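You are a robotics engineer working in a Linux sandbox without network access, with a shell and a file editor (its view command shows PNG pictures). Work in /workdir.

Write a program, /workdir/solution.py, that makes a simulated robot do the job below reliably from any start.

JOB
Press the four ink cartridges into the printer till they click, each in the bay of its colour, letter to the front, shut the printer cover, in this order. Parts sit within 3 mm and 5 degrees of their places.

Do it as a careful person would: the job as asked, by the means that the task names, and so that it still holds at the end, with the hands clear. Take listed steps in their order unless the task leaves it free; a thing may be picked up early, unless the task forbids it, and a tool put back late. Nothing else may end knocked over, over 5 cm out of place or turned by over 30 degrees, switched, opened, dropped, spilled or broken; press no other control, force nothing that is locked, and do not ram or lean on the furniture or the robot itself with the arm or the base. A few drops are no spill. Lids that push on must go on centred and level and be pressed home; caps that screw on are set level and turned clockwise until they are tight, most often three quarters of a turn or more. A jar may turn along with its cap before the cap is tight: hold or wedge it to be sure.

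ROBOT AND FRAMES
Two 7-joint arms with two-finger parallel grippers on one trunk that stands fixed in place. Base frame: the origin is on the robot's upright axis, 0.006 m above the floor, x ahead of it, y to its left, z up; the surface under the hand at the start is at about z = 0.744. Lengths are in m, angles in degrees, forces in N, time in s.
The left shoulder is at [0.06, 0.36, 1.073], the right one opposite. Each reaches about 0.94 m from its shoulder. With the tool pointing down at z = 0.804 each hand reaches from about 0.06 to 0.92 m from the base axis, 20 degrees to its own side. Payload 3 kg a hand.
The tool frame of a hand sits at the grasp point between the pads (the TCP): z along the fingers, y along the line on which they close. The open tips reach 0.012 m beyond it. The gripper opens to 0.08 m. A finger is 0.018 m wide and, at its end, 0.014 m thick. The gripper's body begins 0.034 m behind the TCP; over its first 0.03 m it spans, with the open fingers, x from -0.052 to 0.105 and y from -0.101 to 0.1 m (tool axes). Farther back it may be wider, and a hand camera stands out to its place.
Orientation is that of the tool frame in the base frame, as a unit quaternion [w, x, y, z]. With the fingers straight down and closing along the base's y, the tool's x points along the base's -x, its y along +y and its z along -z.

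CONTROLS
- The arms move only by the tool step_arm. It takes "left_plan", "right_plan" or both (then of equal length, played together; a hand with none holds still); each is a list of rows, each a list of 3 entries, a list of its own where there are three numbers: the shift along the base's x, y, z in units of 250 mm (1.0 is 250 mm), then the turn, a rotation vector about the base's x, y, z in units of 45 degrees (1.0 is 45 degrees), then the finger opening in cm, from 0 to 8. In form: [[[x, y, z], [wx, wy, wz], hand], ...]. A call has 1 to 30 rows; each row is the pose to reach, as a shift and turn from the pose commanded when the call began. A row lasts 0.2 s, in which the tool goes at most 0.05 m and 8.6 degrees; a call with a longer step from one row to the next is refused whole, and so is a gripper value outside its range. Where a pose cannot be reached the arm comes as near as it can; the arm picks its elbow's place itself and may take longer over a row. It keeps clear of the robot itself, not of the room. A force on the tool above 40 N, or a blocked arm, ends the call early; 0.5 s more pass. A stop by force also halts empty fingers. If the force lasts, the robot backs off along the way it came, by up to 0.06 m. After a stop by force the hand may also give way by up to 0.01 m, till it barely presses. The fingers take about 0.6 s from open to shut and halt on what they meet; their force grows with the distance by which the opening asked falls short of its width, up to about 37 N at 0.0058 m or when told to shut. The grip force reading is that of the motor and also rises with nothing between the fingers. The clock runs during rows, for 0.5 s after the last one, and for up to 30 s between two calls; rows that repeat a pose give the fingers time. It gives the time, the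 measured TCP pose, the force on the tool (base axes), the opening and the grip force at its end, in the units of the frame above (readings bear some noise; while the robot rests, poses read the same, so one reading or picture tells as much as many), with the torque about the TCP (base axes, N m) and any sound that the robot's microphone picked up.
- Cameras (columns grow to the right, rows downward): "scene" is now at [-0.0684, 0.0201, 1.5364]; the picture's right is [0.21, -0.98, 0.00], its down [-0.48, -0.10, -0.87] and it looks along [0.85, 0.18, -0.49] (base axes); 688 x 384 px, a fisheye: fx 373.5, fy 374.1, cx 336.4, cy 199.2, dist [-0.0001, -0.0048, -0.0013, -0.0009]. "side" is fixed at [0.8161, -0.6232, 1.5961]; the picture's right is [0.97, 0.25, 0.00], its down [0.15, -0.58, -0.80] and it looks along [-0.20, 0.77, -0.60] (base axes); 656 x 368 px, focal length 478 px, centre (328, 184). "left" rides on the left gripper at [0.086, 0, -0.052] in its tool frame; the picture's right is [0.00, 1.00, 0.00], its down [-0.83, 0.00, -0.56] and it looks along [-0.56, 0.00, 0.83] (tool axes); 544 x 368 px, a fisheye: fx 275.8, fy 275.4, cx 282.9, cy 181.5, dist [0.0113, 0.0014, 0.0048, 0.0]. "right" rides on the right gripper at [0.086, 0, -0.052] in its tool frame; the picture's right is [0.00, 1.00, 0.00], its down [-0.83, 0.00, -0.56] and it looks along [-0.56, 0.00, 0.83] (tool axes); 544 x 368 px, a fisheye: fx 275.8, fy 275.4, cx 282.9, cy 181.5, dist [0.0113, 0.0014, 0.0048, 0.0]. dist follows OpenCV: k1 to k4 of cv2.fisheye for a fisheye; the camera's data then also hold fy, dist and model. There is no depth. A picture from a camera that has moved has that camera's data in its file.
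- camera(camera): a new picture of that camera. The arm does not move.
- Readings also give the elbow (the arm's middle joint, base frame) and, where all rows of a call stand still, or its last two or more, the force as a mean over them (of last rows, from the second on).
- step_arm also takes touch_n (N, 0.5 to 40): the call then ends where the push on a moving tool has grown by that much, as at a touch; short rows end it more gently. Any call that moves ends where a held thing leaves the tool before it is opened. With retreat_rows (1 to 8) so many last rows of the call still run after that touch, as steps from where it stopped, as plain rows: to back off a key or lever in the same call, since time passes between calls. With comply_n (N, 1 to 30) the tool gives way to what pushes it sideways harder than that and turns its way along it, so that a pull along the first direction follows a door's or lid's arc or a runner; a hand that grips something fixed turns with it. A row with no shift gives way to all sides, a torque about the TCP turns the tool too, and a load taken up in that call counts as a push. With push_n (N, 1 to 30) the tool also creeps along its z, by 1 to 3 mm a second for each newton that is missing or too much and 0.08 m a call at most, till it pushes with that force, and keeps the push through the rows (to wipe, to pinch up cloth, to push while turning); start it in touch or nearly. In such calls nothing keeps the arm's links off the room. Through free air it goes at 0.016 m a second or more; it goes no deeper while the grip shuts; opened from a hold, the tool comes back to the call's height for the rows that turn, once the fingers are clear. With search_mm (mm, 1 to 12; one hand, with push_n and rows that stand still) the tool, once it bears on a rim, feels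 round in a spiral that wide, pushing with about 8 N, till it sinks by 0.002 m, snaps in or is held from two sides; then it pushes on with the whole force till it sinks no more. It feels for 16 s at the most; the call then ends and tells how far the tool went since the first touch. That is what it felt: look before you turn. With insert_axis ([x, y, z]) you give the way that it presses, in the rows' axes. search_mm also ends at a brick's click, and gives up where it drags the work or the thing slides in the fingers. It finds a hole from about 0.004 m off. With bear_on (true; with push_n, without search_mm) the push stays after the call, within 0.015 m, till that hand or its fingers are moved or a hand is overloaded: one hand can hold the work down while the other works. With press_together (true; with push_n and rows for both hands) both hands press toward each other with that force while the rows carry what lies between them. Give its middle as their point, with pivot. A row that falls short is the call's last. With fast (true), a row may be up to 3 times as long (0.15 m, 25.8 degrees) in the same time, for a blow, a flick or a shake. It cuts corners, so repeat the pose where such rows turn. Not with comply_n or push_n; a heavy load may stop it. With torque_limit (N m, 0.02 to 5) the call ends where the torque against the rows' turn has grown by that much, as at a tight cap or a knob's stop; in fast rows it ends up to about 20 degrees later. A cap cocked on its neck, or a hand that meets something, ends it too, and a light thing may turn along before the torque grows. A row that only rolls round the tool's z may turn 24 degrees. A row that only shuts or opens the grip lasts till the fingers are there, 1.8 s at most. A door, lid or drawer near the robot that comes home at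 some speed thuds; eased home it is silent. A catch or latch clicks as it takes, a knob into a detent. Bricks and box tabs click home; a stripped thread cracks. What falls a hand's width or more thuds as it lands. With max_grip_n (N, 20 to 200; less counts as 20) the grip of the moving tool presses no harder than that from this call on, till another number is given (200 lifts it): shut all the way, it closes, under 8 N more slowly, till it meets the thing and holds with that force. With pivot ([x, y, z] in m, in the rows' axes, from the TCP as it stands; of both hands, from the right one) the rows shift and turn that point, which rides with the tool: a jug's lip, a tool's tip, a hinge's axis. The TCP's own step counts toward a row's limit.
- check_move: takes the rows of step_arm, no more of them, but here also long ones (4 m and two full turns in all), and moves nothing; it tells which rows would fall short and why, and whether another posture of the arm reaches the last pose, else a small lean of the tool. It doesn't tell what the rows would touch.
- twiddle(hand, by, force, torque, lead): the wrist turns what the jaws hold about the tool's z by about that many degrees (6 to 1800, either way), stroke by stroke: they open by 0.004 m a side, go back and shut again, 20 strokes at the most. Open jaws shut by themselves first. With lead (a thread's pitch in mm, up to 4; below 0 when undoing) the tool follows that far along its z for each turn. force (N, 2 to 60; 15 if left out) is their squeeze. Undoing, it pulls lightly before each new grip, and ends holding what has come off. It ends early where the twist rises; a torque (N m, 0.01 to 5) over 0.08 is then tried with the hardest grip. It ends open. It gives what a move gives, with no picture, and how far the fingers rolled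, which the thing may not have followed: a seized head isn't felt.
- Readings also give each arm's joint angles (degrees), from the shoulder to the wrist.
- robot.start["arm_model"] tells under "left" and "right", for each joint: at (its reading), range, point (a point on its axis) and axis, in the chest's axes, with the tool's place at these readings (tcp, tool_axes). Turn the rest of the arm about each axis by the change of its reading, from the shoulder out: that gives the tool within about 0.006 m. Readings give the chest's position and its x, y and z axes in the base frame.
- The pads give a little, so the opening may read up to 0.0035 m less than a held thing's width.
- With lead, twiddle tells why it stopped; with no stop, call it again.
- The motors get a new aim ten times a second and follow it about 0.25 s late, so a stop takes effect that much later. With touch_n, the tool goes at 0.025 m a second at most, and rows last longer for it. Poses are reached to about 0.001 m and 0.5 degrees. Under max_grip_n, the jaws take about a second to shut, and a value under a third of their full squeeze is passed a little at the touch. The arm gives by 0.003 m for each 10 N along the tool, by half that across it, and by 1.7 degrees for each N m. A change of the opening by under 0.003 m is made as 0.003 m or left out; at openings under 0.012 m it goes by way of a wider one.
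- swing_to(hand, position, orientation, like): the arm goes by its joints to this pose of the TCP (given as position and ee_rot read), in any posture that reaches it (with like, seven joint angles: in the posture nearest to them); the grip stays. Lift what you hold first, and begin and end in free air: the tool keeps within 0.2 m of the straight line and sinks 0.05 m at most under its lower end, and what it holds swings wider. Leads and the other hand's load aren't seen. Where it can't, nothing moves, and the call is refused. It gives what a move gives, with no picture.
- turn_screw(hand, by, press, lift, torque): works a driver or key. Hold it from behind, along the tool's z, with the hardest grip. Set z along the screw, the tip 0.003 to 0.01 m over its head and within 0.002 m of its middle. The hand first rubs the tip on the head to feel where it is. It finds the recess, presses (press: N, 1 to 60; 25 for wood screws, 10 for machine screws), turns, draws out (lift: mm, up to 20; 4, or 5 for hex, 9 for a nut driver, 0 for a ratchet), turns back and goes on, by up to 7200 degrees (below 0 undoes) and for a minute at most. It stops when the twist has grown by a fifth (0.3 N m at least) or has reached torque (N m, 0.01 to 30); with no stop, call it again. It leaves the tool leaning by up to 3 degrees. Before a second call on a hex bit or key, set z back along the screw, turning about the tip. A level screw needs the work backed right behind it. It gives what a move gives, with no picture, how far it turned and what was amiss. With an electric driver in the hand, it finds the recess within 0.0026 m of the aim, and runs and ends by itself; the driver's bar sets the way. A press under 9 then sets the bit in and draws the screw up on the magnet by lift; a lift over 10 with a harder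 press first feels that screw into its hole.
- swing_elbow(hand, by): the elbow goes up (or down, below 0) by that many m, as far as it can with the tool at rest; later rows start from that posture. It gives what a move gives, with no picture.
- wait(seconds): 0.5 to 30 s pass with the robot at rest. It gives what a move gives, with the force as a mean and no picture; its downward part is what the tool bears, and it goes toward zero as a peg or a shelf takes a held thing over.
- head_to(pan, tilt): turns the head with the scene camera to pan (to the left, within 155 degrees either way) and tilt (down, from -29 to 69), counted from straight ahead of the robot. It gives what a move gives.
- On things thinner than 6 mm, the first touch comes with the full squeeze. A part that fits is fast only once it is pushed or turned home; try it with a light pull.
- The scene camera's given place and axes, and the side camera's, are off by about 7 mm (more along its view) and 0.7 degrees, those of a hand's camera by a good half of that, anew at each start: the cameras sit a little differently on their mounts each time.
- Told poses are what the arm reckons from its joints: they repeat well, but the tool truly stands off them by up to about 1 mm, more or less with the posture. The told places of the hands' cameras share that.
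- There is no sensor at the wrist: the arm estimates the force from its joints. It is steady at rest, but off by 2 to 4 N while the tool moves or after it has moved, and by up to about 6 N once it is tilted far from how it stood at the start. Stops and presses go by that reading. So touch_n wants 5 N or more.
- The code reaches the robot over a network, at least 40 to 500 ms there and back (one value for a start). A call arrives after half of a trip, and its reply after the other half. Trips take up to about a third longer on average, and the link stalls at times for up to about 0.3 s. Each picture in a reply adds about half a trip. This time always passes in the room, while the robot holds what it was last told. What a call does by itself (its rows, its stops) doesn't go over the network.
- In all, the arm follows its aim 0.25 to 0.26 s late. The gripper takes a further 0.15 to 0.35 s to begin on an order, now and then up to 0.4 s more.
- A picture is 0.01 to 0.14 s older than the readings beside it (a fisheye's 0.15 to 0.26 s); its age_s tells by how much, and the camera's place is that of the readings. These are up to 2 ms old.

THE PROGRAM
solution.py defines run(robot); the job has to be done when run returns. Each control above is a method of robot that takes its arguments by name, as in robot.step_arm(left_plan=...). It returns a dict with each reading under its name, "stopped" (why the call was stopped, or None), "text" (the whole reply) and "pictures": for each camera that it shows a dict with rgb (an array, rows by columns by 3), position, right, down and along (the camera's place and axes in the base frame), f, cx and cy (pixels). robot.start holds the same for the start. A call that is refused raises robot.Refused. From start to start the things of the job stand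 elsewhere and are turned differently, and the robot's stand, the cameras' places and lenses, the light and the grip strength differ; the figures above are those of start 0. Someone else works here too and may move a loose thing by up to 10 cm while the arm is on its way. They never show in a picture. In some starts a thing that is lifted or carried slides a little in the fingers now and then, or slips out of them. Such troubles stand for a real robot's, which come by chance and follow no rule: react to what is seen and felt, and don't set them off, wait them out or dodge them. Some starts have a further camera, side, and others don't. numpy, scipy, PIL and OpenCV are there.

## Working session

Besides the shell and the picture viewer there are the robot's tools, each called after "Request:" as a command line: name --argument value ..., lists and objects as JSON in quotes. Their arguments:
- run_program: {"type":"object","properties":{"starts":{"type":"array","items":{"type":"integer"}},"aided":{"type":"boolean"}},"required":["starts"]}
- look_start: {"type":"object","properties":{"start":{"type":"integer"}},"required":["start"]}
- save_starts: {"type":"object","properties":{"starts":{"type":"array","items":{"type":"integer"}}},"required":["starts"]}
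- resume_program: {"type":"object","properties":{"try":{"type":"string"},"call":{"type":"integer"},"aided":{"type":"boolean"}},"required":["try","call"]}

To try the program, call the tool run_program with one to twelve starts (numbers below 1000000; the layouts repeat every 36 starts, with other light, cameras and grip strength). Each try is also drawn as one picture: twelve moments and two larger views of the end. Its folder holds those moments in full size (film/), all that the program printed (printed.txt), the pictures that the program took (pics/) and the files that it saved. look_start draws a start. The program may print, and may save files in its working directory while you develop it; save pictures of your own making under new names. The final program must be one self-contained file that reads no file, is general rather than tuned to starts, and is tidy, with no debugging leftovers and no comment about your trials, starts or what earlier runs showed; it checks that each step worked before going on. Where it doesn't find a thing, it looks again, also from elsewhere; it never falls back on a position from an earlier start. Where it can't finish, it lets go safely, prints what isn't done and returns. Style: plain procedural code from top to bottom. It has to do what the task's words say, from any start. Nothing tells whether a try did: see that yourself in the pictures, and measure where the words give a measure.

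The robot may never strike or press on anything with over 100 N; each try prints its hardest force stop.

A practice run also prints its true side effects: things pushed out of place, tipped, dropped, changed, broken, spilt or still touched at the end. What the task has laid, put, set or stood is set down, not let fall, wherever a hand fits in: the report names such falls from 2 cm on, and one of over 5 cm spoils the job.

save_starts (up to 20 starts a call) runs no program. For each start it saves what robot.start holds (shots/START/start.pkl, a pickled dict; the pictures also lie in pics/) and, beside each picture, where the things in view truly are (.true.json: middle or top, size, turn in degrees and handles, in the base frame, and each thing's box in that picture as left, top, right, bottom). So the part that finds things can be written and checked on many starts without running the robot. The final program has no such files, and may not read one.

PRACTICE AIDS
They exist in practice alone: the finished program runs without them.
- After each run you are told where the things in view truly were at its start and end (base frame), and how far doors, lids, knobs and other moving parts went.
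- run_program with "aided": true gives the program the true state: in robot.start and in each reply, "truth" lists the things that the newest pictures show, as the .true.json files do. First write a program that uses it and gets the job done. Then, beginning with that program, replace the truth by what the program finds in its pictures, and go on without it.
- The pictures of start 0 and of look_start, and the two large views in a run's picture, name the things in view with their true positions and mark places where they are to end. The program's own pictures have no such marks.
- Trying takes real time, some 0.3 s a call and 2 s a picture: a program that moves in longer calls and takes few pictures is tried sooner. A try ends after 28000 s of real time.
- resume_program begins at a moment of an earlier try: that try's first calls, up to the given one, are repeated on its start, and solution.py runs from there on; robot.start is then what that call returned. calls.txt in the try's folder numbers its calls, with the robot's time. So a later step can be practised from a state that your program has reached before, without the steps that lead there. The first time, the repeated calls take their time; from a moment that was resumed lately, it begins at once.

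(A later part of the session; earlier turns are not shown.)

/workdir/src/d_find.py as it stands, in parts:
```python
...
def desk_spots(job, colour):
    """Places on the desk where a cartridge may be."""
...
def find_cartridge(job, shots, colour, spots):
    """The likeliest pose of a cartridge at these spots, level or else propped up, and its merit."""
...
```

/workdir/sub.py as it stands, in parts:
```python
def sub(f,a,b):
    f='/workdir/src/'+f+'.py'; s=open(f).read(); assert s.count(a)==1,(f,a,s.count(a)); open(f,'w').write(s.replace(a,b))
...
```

```bash
cd /workdir && cat src/e_way.py src/f_look.py src/g_plan.py src/j_cover.py
```

```text
# ---------------------------------------------------------------- keeping clear

def box_points(low, high):
    """Points on the surface of a box."""
    points = grid(*[np.linspace(a, b, int(abs(b - a) / 0.014) + 2) for a, b in zip(low, high)])
    return points[np.any(np.isclose(points, low) | np.isclose(points, high), 1)]


@functools.cache
def hand_points(opening):
    """Points on the hand in the tool frame: body, plug box, camera, its stalk, wrist and fingers."""
    boxes = [([-0.022, -0.103, -0.12], [0.022, 0.103, -0.034]), ([-0.052, -0.035, -0.09], [-0.025, 0.035, -0.044]),
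             ([0.075, -0.02, -0.085], [0.107, 0.02, -0.05]), ([0.025, -0.01, -0.1], [0.075, 0.01, -0.075]),
             ([-0.06, -0.06, -0.25], [0.06, 0.06, -0.12])]
    for side in (1, -1):
        inner = side * opening / 2
        boxes += [([-0.009, inner, -0.006], [0.009, inner + side * 0.014, TIP]),
                  ([-0.009, inner + side * 0.01, -0.02], [0.009, inner + side * 0.02, -0.012]),
                  ([-0.009, inner + side * 0.015, -0.034], [0.009, inner + side * 0.026, -0.021])]
    return np.vstack([box_points(low, high) for low, high in boxes])


def cover_pose(job, angle):
    """The cover's frame: the printer's, turned with the cover, which reaches out along its -x."""
    return compose(job["printer"], (np.zeros(3), turn(Y, angle)))


def obstacles(job, spared=None, margin=0.008):
    """Boxes to keep out of, as pairs of a pose and half sizes: fixtures, desk, cover and cartridges."""
    boxes = [(compose(job["printer"], (middle, np.eye(3))), half + margin) for middle, half in FIXTURES]
    boxes.append((shifted(job["printer"], -(HINGE_HEIGHT + 0.1) * Z), [1, 1, 0.101]))
    for angle in job["cover"]:
        boxes.append((compose(cover_pose(job, angle), ([-TAB_LENGTH / 2, 0, 0], np.eye(3))), [0.095, 0.15, 0.016]))
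    return boxes + [(pose, HALF + 0.001) for colour, pose in job["cartridges"].items() if colour != spared]


def is_clear(boxes, points):
    return not any(np.all(np.abs(local(pose, points)) < half, -1).any() for pose, half in boxes)


def parking_pose(job, hand):
    return shoulder(job, hand) + [0.57, 0.13 * SIDE[hand], 0.09], turn(Z, -90 * SIDE[hand]) @ DOWN


def can_take(job, hand, poses, points, boxes):
    """Which tool poses the arm reaches with these points of the hand, and its wrist, clear of boxes and robot."""
    angles, joints, good = arm_postures(job, hand, poses)
    other_hand = shifted(parking_pose(job, "left" if hand == "right" else "right"), 0.19 * Z), [0.08, 0.12, 0.21]
    boxes = [*boxes, other_hand, ((job["chest"], np.eye(3)), [0.13, 0.42, 0.1])]
    wide = [(pose, np.add(half, 0.06)) for pose, half in boxes]
    for k in np.flatnonzero(good):
        good[k] = is_clear(boxes, place(poses[k], points)) and is_clear(wide, joints[k, 3:])
    return good, angles


def round_the_front(job, poses):
    """The same way, bent so that it leads along the printer's front instead of across its top."""
    first, last = local(job["printer"], [poses[0][0], poses[-1][0]])
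    corners = place(job["printer"], [first, np.minimum(first, [-0.28, 9, 9]), np.minimum(last, [-0.28, 9, 9]), last])
    return [(np.array([(1 - t) ** 3, 3 * t * (1 - t) ** 2, 3 * t ** 2 * (1 - t), t ** 3]) @ corners, axes)
            for t, (_, axes) in zip(np.linspace(0, 1, len(poses)), poses)]


def route(job, hand, start, goal, points, boxes):
    """Row poses that go up, across and down to the goal without touching anything, or None."""
    heights = (-0.06, 0.008, 0.04, 0.08, 0.14, 0.22) if job["held"] else (0.008, 0.04, 0.08, 0.14, 0.22, -0.055)
    for bent, height in itertools.product((bool(job["held"]), not job["held"]), heights):
        ends = [shifted(pose, max(0, job["printer"][0][2] + height - place(pose, points)[:, 2].min()) * Z)
                for pose in (start, goal)]
        across = [ends[0], *swinging(job, hand, *ends)]
        rows = [start]
        for pose in [*(round_the_front(job, across) if bent else across), goal]:
            rows += straight(rows[-1], pose, 0.2)
        good, angles = can_take(job, hand, rows[1:], points, boxes)
        if good[2:].all() and np.all(np.abs(np.diff(angles[:, 6])) < 150):
            return rows[1:]
    return None


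def go(job, hand, goal):
    """Take the hand, and what it holds, through free air to the goal, and bring the elbow up if it has drifted."""
    points, held = hand_points(max(job["opening"][hand], round(grip_width(job, hand), 2))), job["held"]
    if held:
        points = np.vstack([points, place(held, box_points(-HALF, HALF))])
    start = job["aim"][hand]
    rows = route(job, hand, start, goal, points, obstacles(job)) if job["printer"] else swinging(job, hand, start, goal)
    if rows is None:
        raise Trouble(f"no free way for the {hand} hand")
    job["out"] = hand
    stopped = follow(job, hand, rows)
    if abs(np.prod(np.sin(np.radians(joint_angles(job, hand)[1:3])))) > 0.25:
        note(job, job["robot"].swing_elbow(hand=hand, by=0.3))
        LOG("ELBOW", joint_angles(job, hand).round(), (tool_pose(job, hand)[0] - goal[0]) * 1000)
    if stopped:
        raise Trouble(f"the {hand} hand was stopped on its way ({stopped})")


def park(job, hand):
    """Take the empty hand out of the way, and unwind the arm there."""
    pose = parking_pose(job, hand)
    if abs(joint_angles(job, hand)[0]) < 150:
        go(job, hand, pose)
    else:
        lift(job, hand, pose[0][2] - job["aim"][hand][0][2], 0.15)
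    angles = arm_postures(job, hand, [pose])[0][0]
    if np.abs(joint_angles(job, hand) - angles).max() > 25:
        x, y, z, w = Rotation.from_matrix(pose[1]).as_quat().tolist()
        LOG("UNWIND", joint_angles(job, hand).round())
        job["robot"].swing_to(hand=hand, position=pose[0].tolist(), orientation=[w, x, y, z], like=angles.tolist())
        settle(job, hand)
        LOG("UNWOUND", joint_angles(job, hand).round())
    job["out"] = None


def travel(job, hand, goal):
    """Go to the goal, after parking the other hand, or this one if its shoulder has wound round."""
    if job["out"] and (job["out"] != hand or (abs(joint_angles(job, hand)[2]) > 90 and not job["held"])):
        park(job, job["out"])
    go(job, hand, goal)


def viewpoint(job, hand, target, height):
    """A tool pose within reach whose camera looks at the target from that far above it, or None."""
    bearing = turn(Z, heading(target - shoulder(job, hand)))
    poses = []
    for back in np.arange(0.2 * height, 0.5, 0.03):
        axes = bearing @ turn(Y, 22 - np.degrees(np.arctan2(back, height))) @ DOWN
        poses.append((target + height * Z - back * bearing[:, 0] - axes @ LENS, axes))
    good, _ = can_take(job, hand, poses, hand_points(0.08), obstacles(job) if job["printer"] else [])
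    return poses[good.argmax()] if good.any() else None


# ---------------------------------------------------------------- looking round

def desk_view(shot, whole=False):
    """The picture with masks of the bare desk and of plain things; unless whole, it ends above the fingers."""
    rgb = shot["rgb"] if whole else shot["rgb"][:int(project(shot, place(shot["tool"], [0.009, 0.04, TIP]))[1])]
    bright = rgb.mean(2)
    pale = (bright > 0.55) & (np.ptp(rgb, axis=2) < 0.15)
    smooth = cv2.morphologyEx(bright, cv2.MORPH_GRADIENT, np.ones((3, 3))) < 0.1
    even = cv2.morphologyEx(cv2.blur(bright, (3, 3)), cv2.MORPH_GRADIENT, np.ones((15, 15))) < 0.04 + 0.12 * bright
    return dict(shot, rgb=rgb, plain=np.float32(even & ~pale),
                bare=cv2.morphologyEx(np.float32(smooth & pale), cv2.MORPH_OPEN, np.ones((15, 15))))


def find_printer(job):
    """Find the carriage from high up, then measure it from close by."""
    park(job, "left")
    to_label = CARRIAGE + [LABEL_X, BAY_Y["magenta"], 0], np.eye(3)
    for x, y in ((0.7, -0.25), (0.7, -0.1), (0.7, -0.4), (0.55, -0.25), (0.85, -0.25)):
        job["printer"] = None
        travel(job, "right", viewpoint(job, "right", np.array([x, y, DESK + 0.1]), 0.36))
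        shots = [photograph(job, "right")]
        label, support = find_carriage(shots[0]) if calibrate(job, "right", shots) else (None, 0)
        if support < 0.6:
            continue
        job["printer"] = compose(label, invert(to_label))
        for height in (0.1, 0.025):
            travel(job, "right", compose(job["printer"], ([-0.085, CARRIAGE[1], height], DOWN)))
            shots.append(photograph(job, "right"))
        calibrate(job, "right", shots)
        label, support = fit(shots[1:], carriage_edges(), label, [0.01] * 3 + [0.05, 0.05, 5], (8, 5, 3, 2, 2))
        if support > 0.6:
            job["printer"] = place(label, -to_label[0]), turn(Z, heading(label[1][:, 0]))
            return
    raise Trouble("the printer's carriage was not found")


def survey(job, targets, height):
    """Pictures of places on the desk, given in the printer's frame, each by the nearer hand."""
    shots = {hand: [] for hand in SIDE}
    for x, y in targets:
        hand = "left" if y > 0.1 else "right"
        pose = viewpoint(job, hand, place(job["printer"], [x, y, -HINGE_HEIGHT]), height)
        if pose:
            job["opening"][hand] = 0.08
            travel(job, hand, pose)
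            shots[hand].append(photograph(job, hand))
    if shots["left"] and not calibrate(job, "left", shots["left"]):
        raise Trouble("the left camera does not see the fingers")
    return [desk_view(shot) for hand in SIDE for shot in shots[hand]]


def look_for(job, colours):
    """Find these cartridges, looking from ever more places. A doubtful find counts only for want of a better one."""
    near = [(-0.12, 0.4), (-0.12, 0.23), (-0.25, 0.27), (-0.38, 0.3)]
    wide = [(-0.05, -0.28), (-0.36, -0.22), (-0.34, 0.0), (-0.38, 0.2), (-0.38, 0.42), (-0.36, 0.6),
            (-0.12, 0.55), (-0.16, 0.32), (0.08, 0.3)]
    doubtful, job["shots"] = {}, []
    for targets, height in ((near, 0.28), (wide, 0.32)):
        missing = [colour for colour in reversed(colours) if colour not in job["cartridges"]]
        if missing:
            job["shots"] += survey(job, targets, height)
        for colour in missing:
            pose, merit = find_cartridge(job, colour)
            if merit > 0.34:
                (job["cartridges"] if merit > 0.5 else doubtful)[colour] = pose
    job["cartridges"] = doubtful | job["cartridges"]


# ---------------------------------------------------------------- choosing grips

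def bay_pose(job, colour, depth):
    """The pose of a cartridge whose foot is this deep in its bay."""
    return compose(job["printer"], (CARRIAGE + [0, BAY_Y[colour], HALF[2] - depth], np.eye(3)))


def fits_bay(hand, held):
    """Whether the right hand has the cartridge by the top of its wide faces, letter toward the camera."""
    return (hand == "right" and np.all(np.abs(turn_vector(held[1] @ DOWN)) < [4, 15, 4])
            and np.all(np.abs(place(held, HALF[2] * Z) + 0.001 * Z) < [0.012, 0.003, 0.0065]))


def opening_for(held):
    return round(min(0.08, 2.4 * np.abs(held[1][1]) @ HALF + 0.006), 3)


def grips(job, pose, twists, tilts):
    """Ways to take a resting cartridge from above: the tool pose, the quarter turn to give it, and a cost.

    The hand may lean about the line on which it shuts. Twisting or tilting that line sets the pads askew.
    """
    found, up = [], nearest_axis(pose[1], Z)
    level, top = np.argsort(np.abs(pose[1][2]))[:2], np.abs(up @ pose[1]) @ HALF
    for closing, lengthwise in (level, level[::-1]):
        for sign, lean, twist, tilt in grid((1, -1), range(-54, 55, 6), twists, tilts):
            across = turn(up, twist) @ pose[1][:, closing] * sign
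            axes = turn(across, lean) @ np.stack([np.cross(up, across), across, -up], 1) @ turn(X, tilt)
            fingers = np.array([0.009, HALF[closing] + 0.023, TIP])
            lowest = 0.002 + max(np.abs(up @ axes) @ fingers - top,
                                 (np.abs(axes[2]) @ fingers + desk_height(job) - pose[0][2]) / up[2])
            cost = abs(lean) / 150 + abs(twist) / 20 + abs(tilt) / 7 + abs(across[2])
            for height in {max(lowest, top - 0.004), max(lowest, top - 0.014)}:
                found.append(((pose[0] + height * up, axes), 0, cost + 20 * (height - top)))
            roll = -90 * np.sign(lean)
            if abs(lean) > 20 and not twist and moves_left(turn(across, roll) @ pose[1]) < moves_left(pose[1]):
                end = pose[0] + (HALF[lengthwise] - 0.013) * np.sign(lean) * np.cross(across, up)
                found.append(((end + max(lowest, top - 0.014) * up, axes), roll, cost))
    return found


def hover_shift(job, colour):
    """The way from a grip on a resting cartridge to where the hand hovers over it."""
    return HOVER * nearest_axis(job["cartridges"][colour][1], Z)


def clutter_cost(job, tool, opening):
    """A measure of how much of the hand may be among other things on the desk."""
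    points = hand_points(opening)
    points = place(tool, points[points[:, 2] < -0.035])
    points = points[(points[:, 2] < desk_height(job) + 0.08) & (local(job["printer"], points)[:, 0] > DESK_FRONT + 0.02)]
    below = points * [1, 1, 0] + desk_height(job) * Z
    cost = 0.02 * (cluttered(job["shots"], points) & cluttered(job["shots"], below)).sum() if len(points) else 0
    tips = place(tool, grid((-0.009, 0.009), (-opening / 2 - 0.014, opening / 2 + 0.014), [TIP]))
    return cost + 0.1 * (cluttered(job["shots"], tips) & (tips[:, 2] < desk_height(job) + 0.025)).sum()


def free_spot(job, colour):
    """A bare place on the desk in front of the printer, which both hands reach well."""
    spots = place(job["printer"], grid(np.arange(-0.4, -0.27, 0.02), np.arange(-0.1, 0.45, 0.02), [-HINGE_HEIGHT]))
    patch = grid(*[np.arange(-0.06, 0.061, 0.02)] * 2, [0.01])
    costs = apart(spots, 0.45 * X)
    costs += cluttered(job["shots"], (spots[:, None] + patch).reshape(-1, 3)).reshape(len(spots), -1).mean(1) * 3
    others = [pose[0] for other, pose in job["cartridges"].items() if other != colour]
    for position in others + list(place(job["printer"], grid([-0.16], np.arange(-0.18, 0.19, 0.04), [0]))):
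        costs += np.maximum(0, 0.17 - apart(spots, position))
    return spots[costs.argmin()]


def resting_place(job, hand, colour, start, held, roll):
    """A pose on the free desk in which the hand, now at start, can leave the cartridge after a roll, or None."""
    level = squared(start[1] @ turn(Y, roll) @ held[1], Z)
    middle = free_spot(job, colour) + half_height(level) * Z
    poses = [(middle, spun) for spun in turned(level, Z, range(0, 360, 15))]
    tools = [compose(shifted(pose, 0.004 * Z), invert(held)) for pose in poses]
    opening, boxes = opening_for(held), obstacles(job, colour)
    good, angles = can_take(job, hand, tools, hand_points(opening), boxes)
    to_face_robot = Z if moves_left(level) == 2 else -X
    robot = unit(np.array([-1, -0.6 * np.sign(middle[1]), 0]))
    costs = {k: clutter_cost(job, tools[k], opening) + angle_between(poses[k][1] @ to_face_robot, robot) / 150
             + awkwardness(angles[k]) + abs(angles[k, 4]) / 150 + abs(angles[k, 6] + 45) / 400 for k in np.flatnonzero(good)}
    for k in sorted(costs, key=costs.get)[:8]:
        if route(job, hand, start, shifted(tools[k], 0.016 * Z), hand_points(opening), boxes):
            return poses[k]
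    return None


def moves_left(axes):
    """How often a cartridge must still be picked up when it rests like this on the free desk."""
    return 2 - round(squared(axes, Z)[2, 2])


def usable_grips(job, colour, candidates):
    """Those grips that a hand reaches and has room for, as (hand, tool pose, quarter turn), the best first."""
    pose, hover, options = job["cartridges"][colour], hover_shift(job, colour), []
    per_move = 4 if np.linalg.norm(pose[0] - free_spot(job, colour)) < 0.06 else 1.2
    roomy, tight = obstacles(job, colour), obstacles(job, colour, 0)
    tools = [candidate[0] for candidate in candidates]
    for hand in SIDE:
        angles, _, reached = arm_postures(job, hand, tools)
        reached &= arm_postures(job, hand, [shifted(tool, hover) for tool in tools])[2]
        for (tool, roll, cost), joints in itertools.compress(zip(candidates, angles), reached):
            held = compose(invert(tool), pose)
            points = place(tool, hand_points(opening_for(held)))
            if not is_clear(tight, points) or not is_clear(roomy, points + hover):
                continue
            for position, axes in job["failed grips"]:
                if np.linalg.norm(tool[0] - position) < 0.02 and abs(tool[1][:, 1] @ axes[:, 1]) > 0.98:
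                    cost += 1.5 + 2 * np.allclose(tool[1], axes, atol=0.25)
            if not fits_bay(hand, held):
                cost += per_move * moves_left(turn(tool[1][:, 1], roll) @ pose[1])
            cost += clutter_cost(job, tool, opening_for(held)) + 1.5 * (not is_clear(roomy, points))
            cost += awkwardness(joints) + 0.05 * (hand != "right")
            options.append((cost, (hand, tool, roll)))
    return [grip for _, grip in sorted(options, key=lambda option: option[0])]


def choose_grip(job, colour):
    """The hand, the tool pose and the quarter turn that bring the cartridge nearest to its bay."""
    pose = job["cartridges"][colour]
    for twists, tilts in (([0], [0]), (range(-30, 46, 15), range(-14, 15, 7))):
        for hand, tool, roll in usable_grips(job, colour, grips(job, pose, twists, tilts))[:30]:
            held, over = compose(invert(tool), pose), shifted(tool, hover_shift(job, colour))
            if (route(job, hand, job["aim"][hand], over, hand_points(0.08), obstacles(job))
                    and (fits_bay(hand, held) or resting_place(job, hand, colour, over, held, roll))):
                LOG("grip", colour, hand, roll, fits_bay(hand, held), local(job["printer"], pose[0]) * 1000, "up", pose[1][2], "closing", held[1][1], "tool up", tool[1][2])
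                return hand, tool, roll
    raise Trouble(f"no hand can take the {colour} cartridge where it is")


# ---------------------------------------------------------------- the cover

def cover_angle(job):
    """How far the cover stands open, from the white notice on its inner face, or None if that is not to be seen."""
    notice = rectangle([-0.084, 0, -0.002], [0.036, 0.102, 0], -Z, BRIGHT)
    angles = np.arange(50, 135, 0.5)
    job["opening"]["right"] = 0.08
    for x, lean in ((-0.08, 8), (-0.24, 25)):
        travel(job, "right", compose(job["printer"], ([x, CARRIAGE[1], 0.21], turn(Y, -lean) @ DOWN)))
        shot = photograph(job, "right")
        scores = [agreement([shot], notice, job["printer"][0][None], cover_pose(job, angle)[1], 0.005)[0] for angle in angles]
        LOG("cover", angles[np.argmax(scores)], round(max(scores)), len(notice))
        if max(scores) > 0.25 * len(notice):
            return angles[np.argmax(scores)]
    return None


def pulling(job, angle, lean):
    """Row poses in which the farther of the open fingers hooks behind the cover's top edge and brings it down."""
    first = turn(Y, angle) @ (-COVER_LENGTH * X) + 0.014 * X + turn(Y, -lean) @ (-0.022 * Z)
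    begin = np.degrees(np.arctan2(first[2], -first[0]))
    rows = []
    for now in np.linspace(begin, 8, 45):
        radius = np.interp(now, [begin - 40, begin], [0.13, np.linalg.norm(first)])
        axes = turn(Y, -lean * np.interp(now, [30, begin], [0, 1])) @ turn(Z, 90) @ DOWN
        hook = turn(Y, now) @ (-radius * X) - 0.085 * Y
        rows.append(compose(job["printer"], (hook - axes @ [0, -0.04, TIP], axes)))
    return rows


def shut_cover(job):
    """Pull the cover down and press it until it clicks."""
    angle = cover_angle(job) or 75
    job["cover"] = [angle]
    for lean in range(0, 37, 6):
        rows = pulling(job, angle, lean)
        if arm_postures(job, "right", [shifted(rows[0], 0.07 * Z), *rows])[2].all():
            break
    else:
        raise Trouble("the cover is out of reach")
    travel(job, "right", shifted(rows[0], 0.07 * Z))
    if lower(job, "right", rows[0]) > 0.008:
        raise Trouble("the finger did not get behind the cover")
    job["heard"], job["cover"] = "", range(0, 131, 10)
    if follow(job, "right", rows):
        raise Trouble("the cover did not come down")
    LOG("pulled", lean, job["heard"], job["reading"]["right_force"])
    lift(job, "right", 0.03)
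    tool = compose(job["printer"], ([-0.145, 0, TIP], turn(Z, 90) @ DOWN))
    job["opening"]["right"] = 0
    move(job, "right", shifted(tool, 0.045 * Z))
    if not press(job, tool):
        raise Trouble("the cover did not click shut")
    job["cover"] = []
```

```bash
cd /workdir && cat build.sh sub.py tr.sh lg.sh t28.py; ls
```

```text
#!/bin/bash
# ./build.sh            final program;  ./build.sh y_debug z_x   with development parts
cd /workdir; cat src/[a-w]_*.py > solution.py; for f in "$@"; do cat src/$f.py >> solution.py; done; python -m pyflakes solution.py 2>/dev/null; python -c "import solution"; wc -l solution.py
def sub(f,a,b):
    f='/workdir/src/'+f+'.py'; s=open(f).read(); assert s.count(a)==1,(f,a,s.count(a)); open(f,'w').write(s.replace(a,b))
def cut(f,a,b,new):
    f='/workdir/src/'+f+'.py'; s=open(f).read(); i=s.index(a); j=s.index(b,i) if b else len(s); open(f,'w').write(s[:i]+new+s[j:])
#!/bin/bash
# tr.sh run : troubles of all starts of a run
for d in /workdir/runs/$1_start*; do s=${d##*start}; echo "== $s picks $(grep -c ' shut ' $d/log.txt)"; /workdir/lg.sh $1 $s | grep "TROUBLE\|searched\|force on" | sed 's/TROUBLE the //; s/ cartridge//; s/ out of the fingers//; s/np.float64//g' | cut -c1-${2:-110}; done
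#!/bin/bash
# lg.sh run start [from-clock] [to-clock]
awk -v a=${3:-0} -v b=${4:-99999} '$1>=a && $1<=b' /workdir/runs/$1_start$2/log.txt | sed -E 's/stopped in row ([0-9]+) \((left|right) hand\): /row\1 /; s/the force on the tool changed by as much as was asked; the commanded pose now lies on the row.s line, as far along as the tool got/TOUCH/; s/; the commanded pose is now the measured one//; s/ +/ /g' | grep -v '! row[0-9]* TOUCH\|can: row 1$\|ELBOW\|UNW' | cut -c1-170
# stage roll grips with a synthetic clutter map: front strip is free
from dev import *
import dev
src=open('sim1.py').read().replace("dev.cluttered=cluttered","dev.cluttered=(lambda job,c0:lambda sh,p:c0(sh,p)&(local(job['printer'],p)[:,0]>-0.32))(job,cluttered)")
exec(src)
ba0.py
ba1.py
ba2.py
ba3.py
ba4.py
ba5.pkl
ba5.py
build.sh
cam.py
dev.py
fg.py
lg.sh
lib0.py
mont.py
mount0.npy
par.sh
pics
runs
shots
show.py
sim0.py
sim1.py
sim2.py
solution.py
src
start0
sub.py
summ.py
t1.py
t10.py
t11.py
t12.py
t13.py
t14.py
t15.py
t16.py
t17.py
t18.py
t19.py
t2.py
t20.py
t21.py
t22.py
t23.py
t24.py
t25.py
t26.py
t27.py
t28.py
t29.py
t3.py
t30.py
t31.py
t32.py
t33.py
t34.py
t35.py
t36.py
t4.py
t5.py
t6.py
t7.py
t8.py
t9.py
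top.py
tr.sh
v
vw.py
```

```bash
cd /workdir && python - <<'E'
from sub import *
sub('f_look','pose, merit = find_cartridge(job, colour)','pose, merit = find_cartridge(job, job["shots"], colour, desk_spots(job, colour))')
E
grep -h ' set ' runs/01[4567]*/log.txt | awk '{print $4, $NF}' | tr -d ']' | sort -n | tr '\n' ';'; echo; grep -h ' press ' runs/01[4567]*/log.txt | awk '{print $4, $5, $NF}' | tr -d ']' | sort | tr '\n' ';' | cut -c1-2500; cat sim1.py
```

```text
-0.4 -1.7;-0.3 -0.3;0.1 0.9;0.1 1.5;0.2 -0.3;0.2 1.3;0.3 1.7;0.3 1.9;0.4 3.1;0.5 -1.0;0.5 2.8;0.5 3.0;0.6 -0.5;0.7 3.5;0.7 4.3;0.7 5.4;0.7 6.0;0.7 9.4;0.8 0.8;0.8 1.3;0.8 2.1;0.8 2.4;0.8 5.2;0.9 2.8;1.0 4.5;1.1 2.8;1.2 1.5;1.2 1.9;1.2 3.1;1.3 3.3;1.3 3.5;1.3 4.1;1.3 4.2;1.3 4.5;1.4 3.9;1.5 1.9;1.5 2.9;1.5 5.5;1.5 6.2;1.6 1.8;1.6 3.8;1.6 3.8;1.6 5.1;1.6 5.2;1.7 6.6;1.8 3.6;1.8 6.5;2.1 4.1;2.2 5.2;2.2 6.8;2.3 5.0;2.3 6.7;2.4 4.7;2.4 4.8;2.4 6.4;2.5 -0.9;2.5 4.0;2.5 4.5;2.5 5.1;2.5 5.1;2.6 4.1;2.6 5.0;2.6 6.4;2.6 9.2;2.7 5.1;2.9 7.7;2.9 8.8;3.0 6.7;3.0 7.1;3.0 7.6;3.0 7.6;3.1 0.0;3.1 0.6;3.1 1.6;3.1 8.2;3.2 6.4;3.3 3.8;3.4 10.0;3.5 4.9;3.5 5.2;3.5 9.2;3.7 5.1;3.8 -2.5;3.8 9.9;3.9 1.3;3.9 8.8;3.9 8.9;4.0 10.0;4.1 -2.0;4.1 10.1;4.1 9.6;4.3 0.7;4.6 -1.8;4.7 -0.4;5.0 2.3;7.0 0.0;14.3 -2.5;17.3 -0.9;19.8 -0.2;20.1 0.4;32.8 0.6;
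1.3 [-0.6, 10.9;1.3 [0.1, 17.4;1.4 [-3.7, 14.6;1.6 [-2.7, 18.5;1.6 [-4.2, 16.8;1.6 [-4.3, 16.2;1.7 [-4.5, 20.5;1.8 [-2.3, 18.0;1.8 [-2.4, 19.0;1.8 [-3.3, 12.4;1.9 [-3.2, 18.2;2.0 [-2.2, 10.9;2.0 [-2.7, 13.3;2.0 [-4.6, 18.9;2.1 [-1.5, 13.8;2.1 [-2.4, 16.4;2.1 [-3.2, 14.9;2.1 [-3.4, 14.2;2.2 [-0.9, 14.4;2.2 [-3.0, 18.0;2.2 [-5.1, 12.2;2.2 [0.8, 11.2;2.3 [-3.2, 13.0;2.3 [-3.5, 18.8;2.3 [1.4, 11.8;2.4 [-1.7, 12.7;2.4 [-3.8, 13.6;2.4 [-5.9, 18.8;2.5 [-0.5, 14.7;2.6 [-1.4, 12.6;2.6 [-2.2, 13.5;2.6 [-3.9, 16.4;2.6 [0.1, 14.0;2.6 [0.5, 13.2;2.7 [-1.0, 14.0;2.7 [-2.4, 17.1;2.8 [-1.4, 14.6;2.8 [-2.2, 15.8;3.0 [-2.2, 14.1;3.1 [-1.0, 15.4;3.1 [-1.6, 17.9;3.1 [-3.9, 15.7;3.2 [-1.8, 14.3;3.3 [-1.8, 18.2;3.4 [-0.7, 17.0;3.4 [-3.2, 13.6;3.5 [-2.6, 17.1;3.6 [-1.7, 17.9;3.7 [-4.2, 16.5;3.7 [-4.5, 15.5;3.8 [-0.4, 14.9;3.8 [-3.5, 17.5;3.8 [-5.0, 16.4;3.9 [-3.0, 15.3;3.9 [-3.4, 16.0;4.0 [-1.9, 15.8;4.0 [-3.2, 13.8;4.1 [-1.0, 14.0;4.1 [-4.5, 18.6;4.2 [-2.7, 15.7;4.3 [-1.3, 15.8;4.3 [-2.6, 15.6;4.4 [-1.4, 18.7;4.4 [-1.8, 12.8;4.5 [-2.2, 15.0;4.5 [-2.8, 16.4;4.5 [-5.0, 16.7;4.7 [-2.7, 16.7;4.7 [0.3, 16.8;4.8 [-5.0, 15.7;5.0 [-3.4, 17.3;5.2 [-4.8, 16.9;5.3 [-1.2, 15.4;5.7 [-4.1, 19.4;6.3 [-4.3, 19.4;6.6 [-2.3, 18.7;6.7 [-3.2, 20.6;6.8 [-3.9, 21.0;6.9 [-5.1, 20.2;7.1 [-4.7, 21.4;7.1 [-5.1, 20.3;7.1 [-5.4, 18.0;7.2 [-2.8, 22.0;7.2 [-4.7, 21.0;7.3 [-5.1, 20.6;7.4 [-3.5, 19.0;7.7 [-7.1, 22.5;click 0.1 12.2;click 0.3 10.1;click 0.3 18.7;click 0.4 6.9;click 0.4 9.8;click 0.6 11.6;click 0.7 11.6;click 0.8 11.3;click 0.8 11.5;click 0.8 11.8;click 0.8 15.0;click 1.2 10.9;click 1.5 13.9;click 1.6 11.0;click 1.7 15.8;click 2.2 13.0;snap -0.0 16.1;snap -0.0 16.7;snap -0.0 17.8;snap -0.0 18.0;snap -0.0 23.0;snap -0.1 15.2;snap -0.1 16.5;snap -0.1 17.5;snap -0.1 17.8;snap -0.1 18.1;snap -0.1 19.6;snap -0.1 23.8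;snap -0.2 15.6;snap -0.2 20.8;snap -0.3 16.3;snap 0.0 13.1;snap 0.0 13.9;snap 0.0 14.6;snap 0.0 16.2;snap 0.0 17.2;snap 0.0 17.3;snap 0.0 17.7;snap 0.0 18.3;snap 0.0 20.6;snap 0.0 23.2;snap 0.1 13.7;snap 0.1 16.2;snap 0.1 16.4;snap 0.1 17.2;snap 0.1 17.3;snap 0.1 17.9;snap 0.1 18.8;snap 0.1 21.1;snap 0.1 21.8;snap 0.1 21.8;snap 0.1 23.3;snap 0.1 24.2;snap 0.2 14.6;snap 0.2 14.6;snap 0.2 14.6;snap 0.2 14.9;snap 0.2 15.4;snap 0.2 16.2;snap 0.2 16.7;snap 0.2 17.3;snap 0.2 17.6;snap 0.2 19.4;snap 0.2 22.2;snap 0.2 22.7;snap 0.3 0.8;snap 0.3 12.4;snap 0.3 13.0;snap 0.3 15.5;snap 0.3 15.6;snap 0.3 16.0;snap 0.3 18.2;snap 0.3 18.3;snap 0.3 18.9;snap 0.3 20.7;snap 0.3 22.0;snap 0.4 12.9;snap 0.4
from dev import *
import dev
F={**pickle.load(open('v/founda.pkl','rb')),**pickle.load(open('v/foundb.pkl','rb'))}
COL=['cyan','magenta','black','yellow']
def truecarts(s):
    t=truth(s); tray=[c for c in t['carts'] if c['centre'][2]-t['desk']>0.031]
    tray.sort(key=lambda c:local(t['P'],c['centre'])[1])
    return {COL[k]:nudged((np.array(c['centre']),turn(Z,c['yaw']+90)),np.r_[-.002,0,0,0,0,0]) for k,c in enumerate(tray)}
for s in map(int,sys.argv[1:]):
    t0=time.time()
    if (s,'black') in F:
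        j2,shots=surveyshots(f'runs/008_start{s}'); job=fake(s); job['shots']=shots; job['cartridges']={c:F[s,c] for c in INK}; dev.cluttered=cluttered
    else:
        job=fake(s); job['cartridges']=truecarts(s); dev.cluttered=lambda sh,p:np.zeros(len(p),bool)
    job['failed grips']=[]; line=[]
    def follow(job,hand,rows,**o): job['aim'][hand]=rows[-1]
    dev.follow=follow; dev.joint_angles=lambda j,h:arm_postures(j,h,[j["aim"][h]])[0][0]*[1,1,0,1,1,1,1]; dev.grip_width=lambda j,h:0; park(job,'left'); park(job,'right')
    order=sorted(job['cartridges'],key=lambda c:(moves_left(job['cartridges'][c][1]),-local(job['printer'],job['cartridges'][c][0])[1]))
    for c in order:
        line.append('| '+c[0])
        try:
          for k in range(5):
            hand,tool,roll=choose_grip(job,c); pose=job['cartridges'][c]; held=compose(invert(tool),pose)
            lean=np.degrees(np.arccos(np.clip(-tool[1][2,2],-1,1)))*np.sign(tool[1][2,0])
            cl=clutter_cost(job,tool,opening_for(held))
            line.append(f"{hand[0].upper()}{'xyz'[np.abs(held[1][1]).argmax()]}{lean:+.0f}"+('r' if roll else '')+('d' if held[0][2]<0.018 else '')+('t' if abs(tool[1][2,1])>.05 else '')+(f'({cl:.1f})' if cl>.05 else ''))
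            job['opening'][hand]=0.08; travel(job,hand,shifted(tool,HOVER*Z))
            job['aim'][hand]=shifted(tool,HOVER*Z); job['held']=held; del job['cartridges'][c]; job['opening'][hand]=opening_for(held)
            if fits_bay(hand,held):
                travel(job,hand,compose(bay_pose(job,c,-0.05),invert(held))); job['held']=None; break
            new=resting_place(job,hand,c,job['aim'][hand],held,roll)
            travel(job,hand,shifted(compose(new,invert(held)),0.02*Z)); job['held']=None; job['cartridges'][c]=new; job['aim'][hand]=shifted(job['aim'][hand],0.035*Z)
        except Trouble as e: line.append(f'!!{e}'); job['held']=None; job['cartridges'].pop(c,None)
    print(s,*line,round(time.time()-t0),flush=True)
```

```bash
cd /workdir && export OMP_NUM_THREADS=1; (python t28.py 4 21 22 27 > /tmp/a.txt 2>&1 &  python t28.py 7 16 34 10 > /tmp/b.txt 2>&1; wait); cat /tmp/a.txt /tmp/b.txt | cut -c1-200
```

```text
4 | y Ry-12 | b Ry+0 | m Ry+0 | c Lx+0d Ry+0 3
21 | y Ry+0 | b Ry+0 | c Lx+0d Ry+0 | m Ly-48d Ry+0 9
22 | y Ly+0d Ry-0 | b Lx-0d Ry-0 | m Ry-12 | c Ry+12 4
27 | b Lx-0d Ry+0 | y Ry-0 | m Ry-0 | c Ry-0d Ry+0 4
7 | b Ry+0 | m Lx-0d Ry+0 | c Lx-18d(0.2) Ry-0 | y Lz-12d(0.4) Lx+48rd Ry+0 5
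16 | y Ry+0 | m Ry-0 | c Ry+12 | b Rz+12d(0.2) Rx+48rd Ry+0 7
34 | b Ry+0 | m Lx-0d Ry+0 | c Lx-6d Ry+0 | y Lx+0d(0.2) Rx-24rd Ry-0 6
10 | y Lx+6d Ry-0 | b Lx+6d Ry+0 | m Lx-0d Ry-0 | c Lx+24(0.1) Ry+0 5
```

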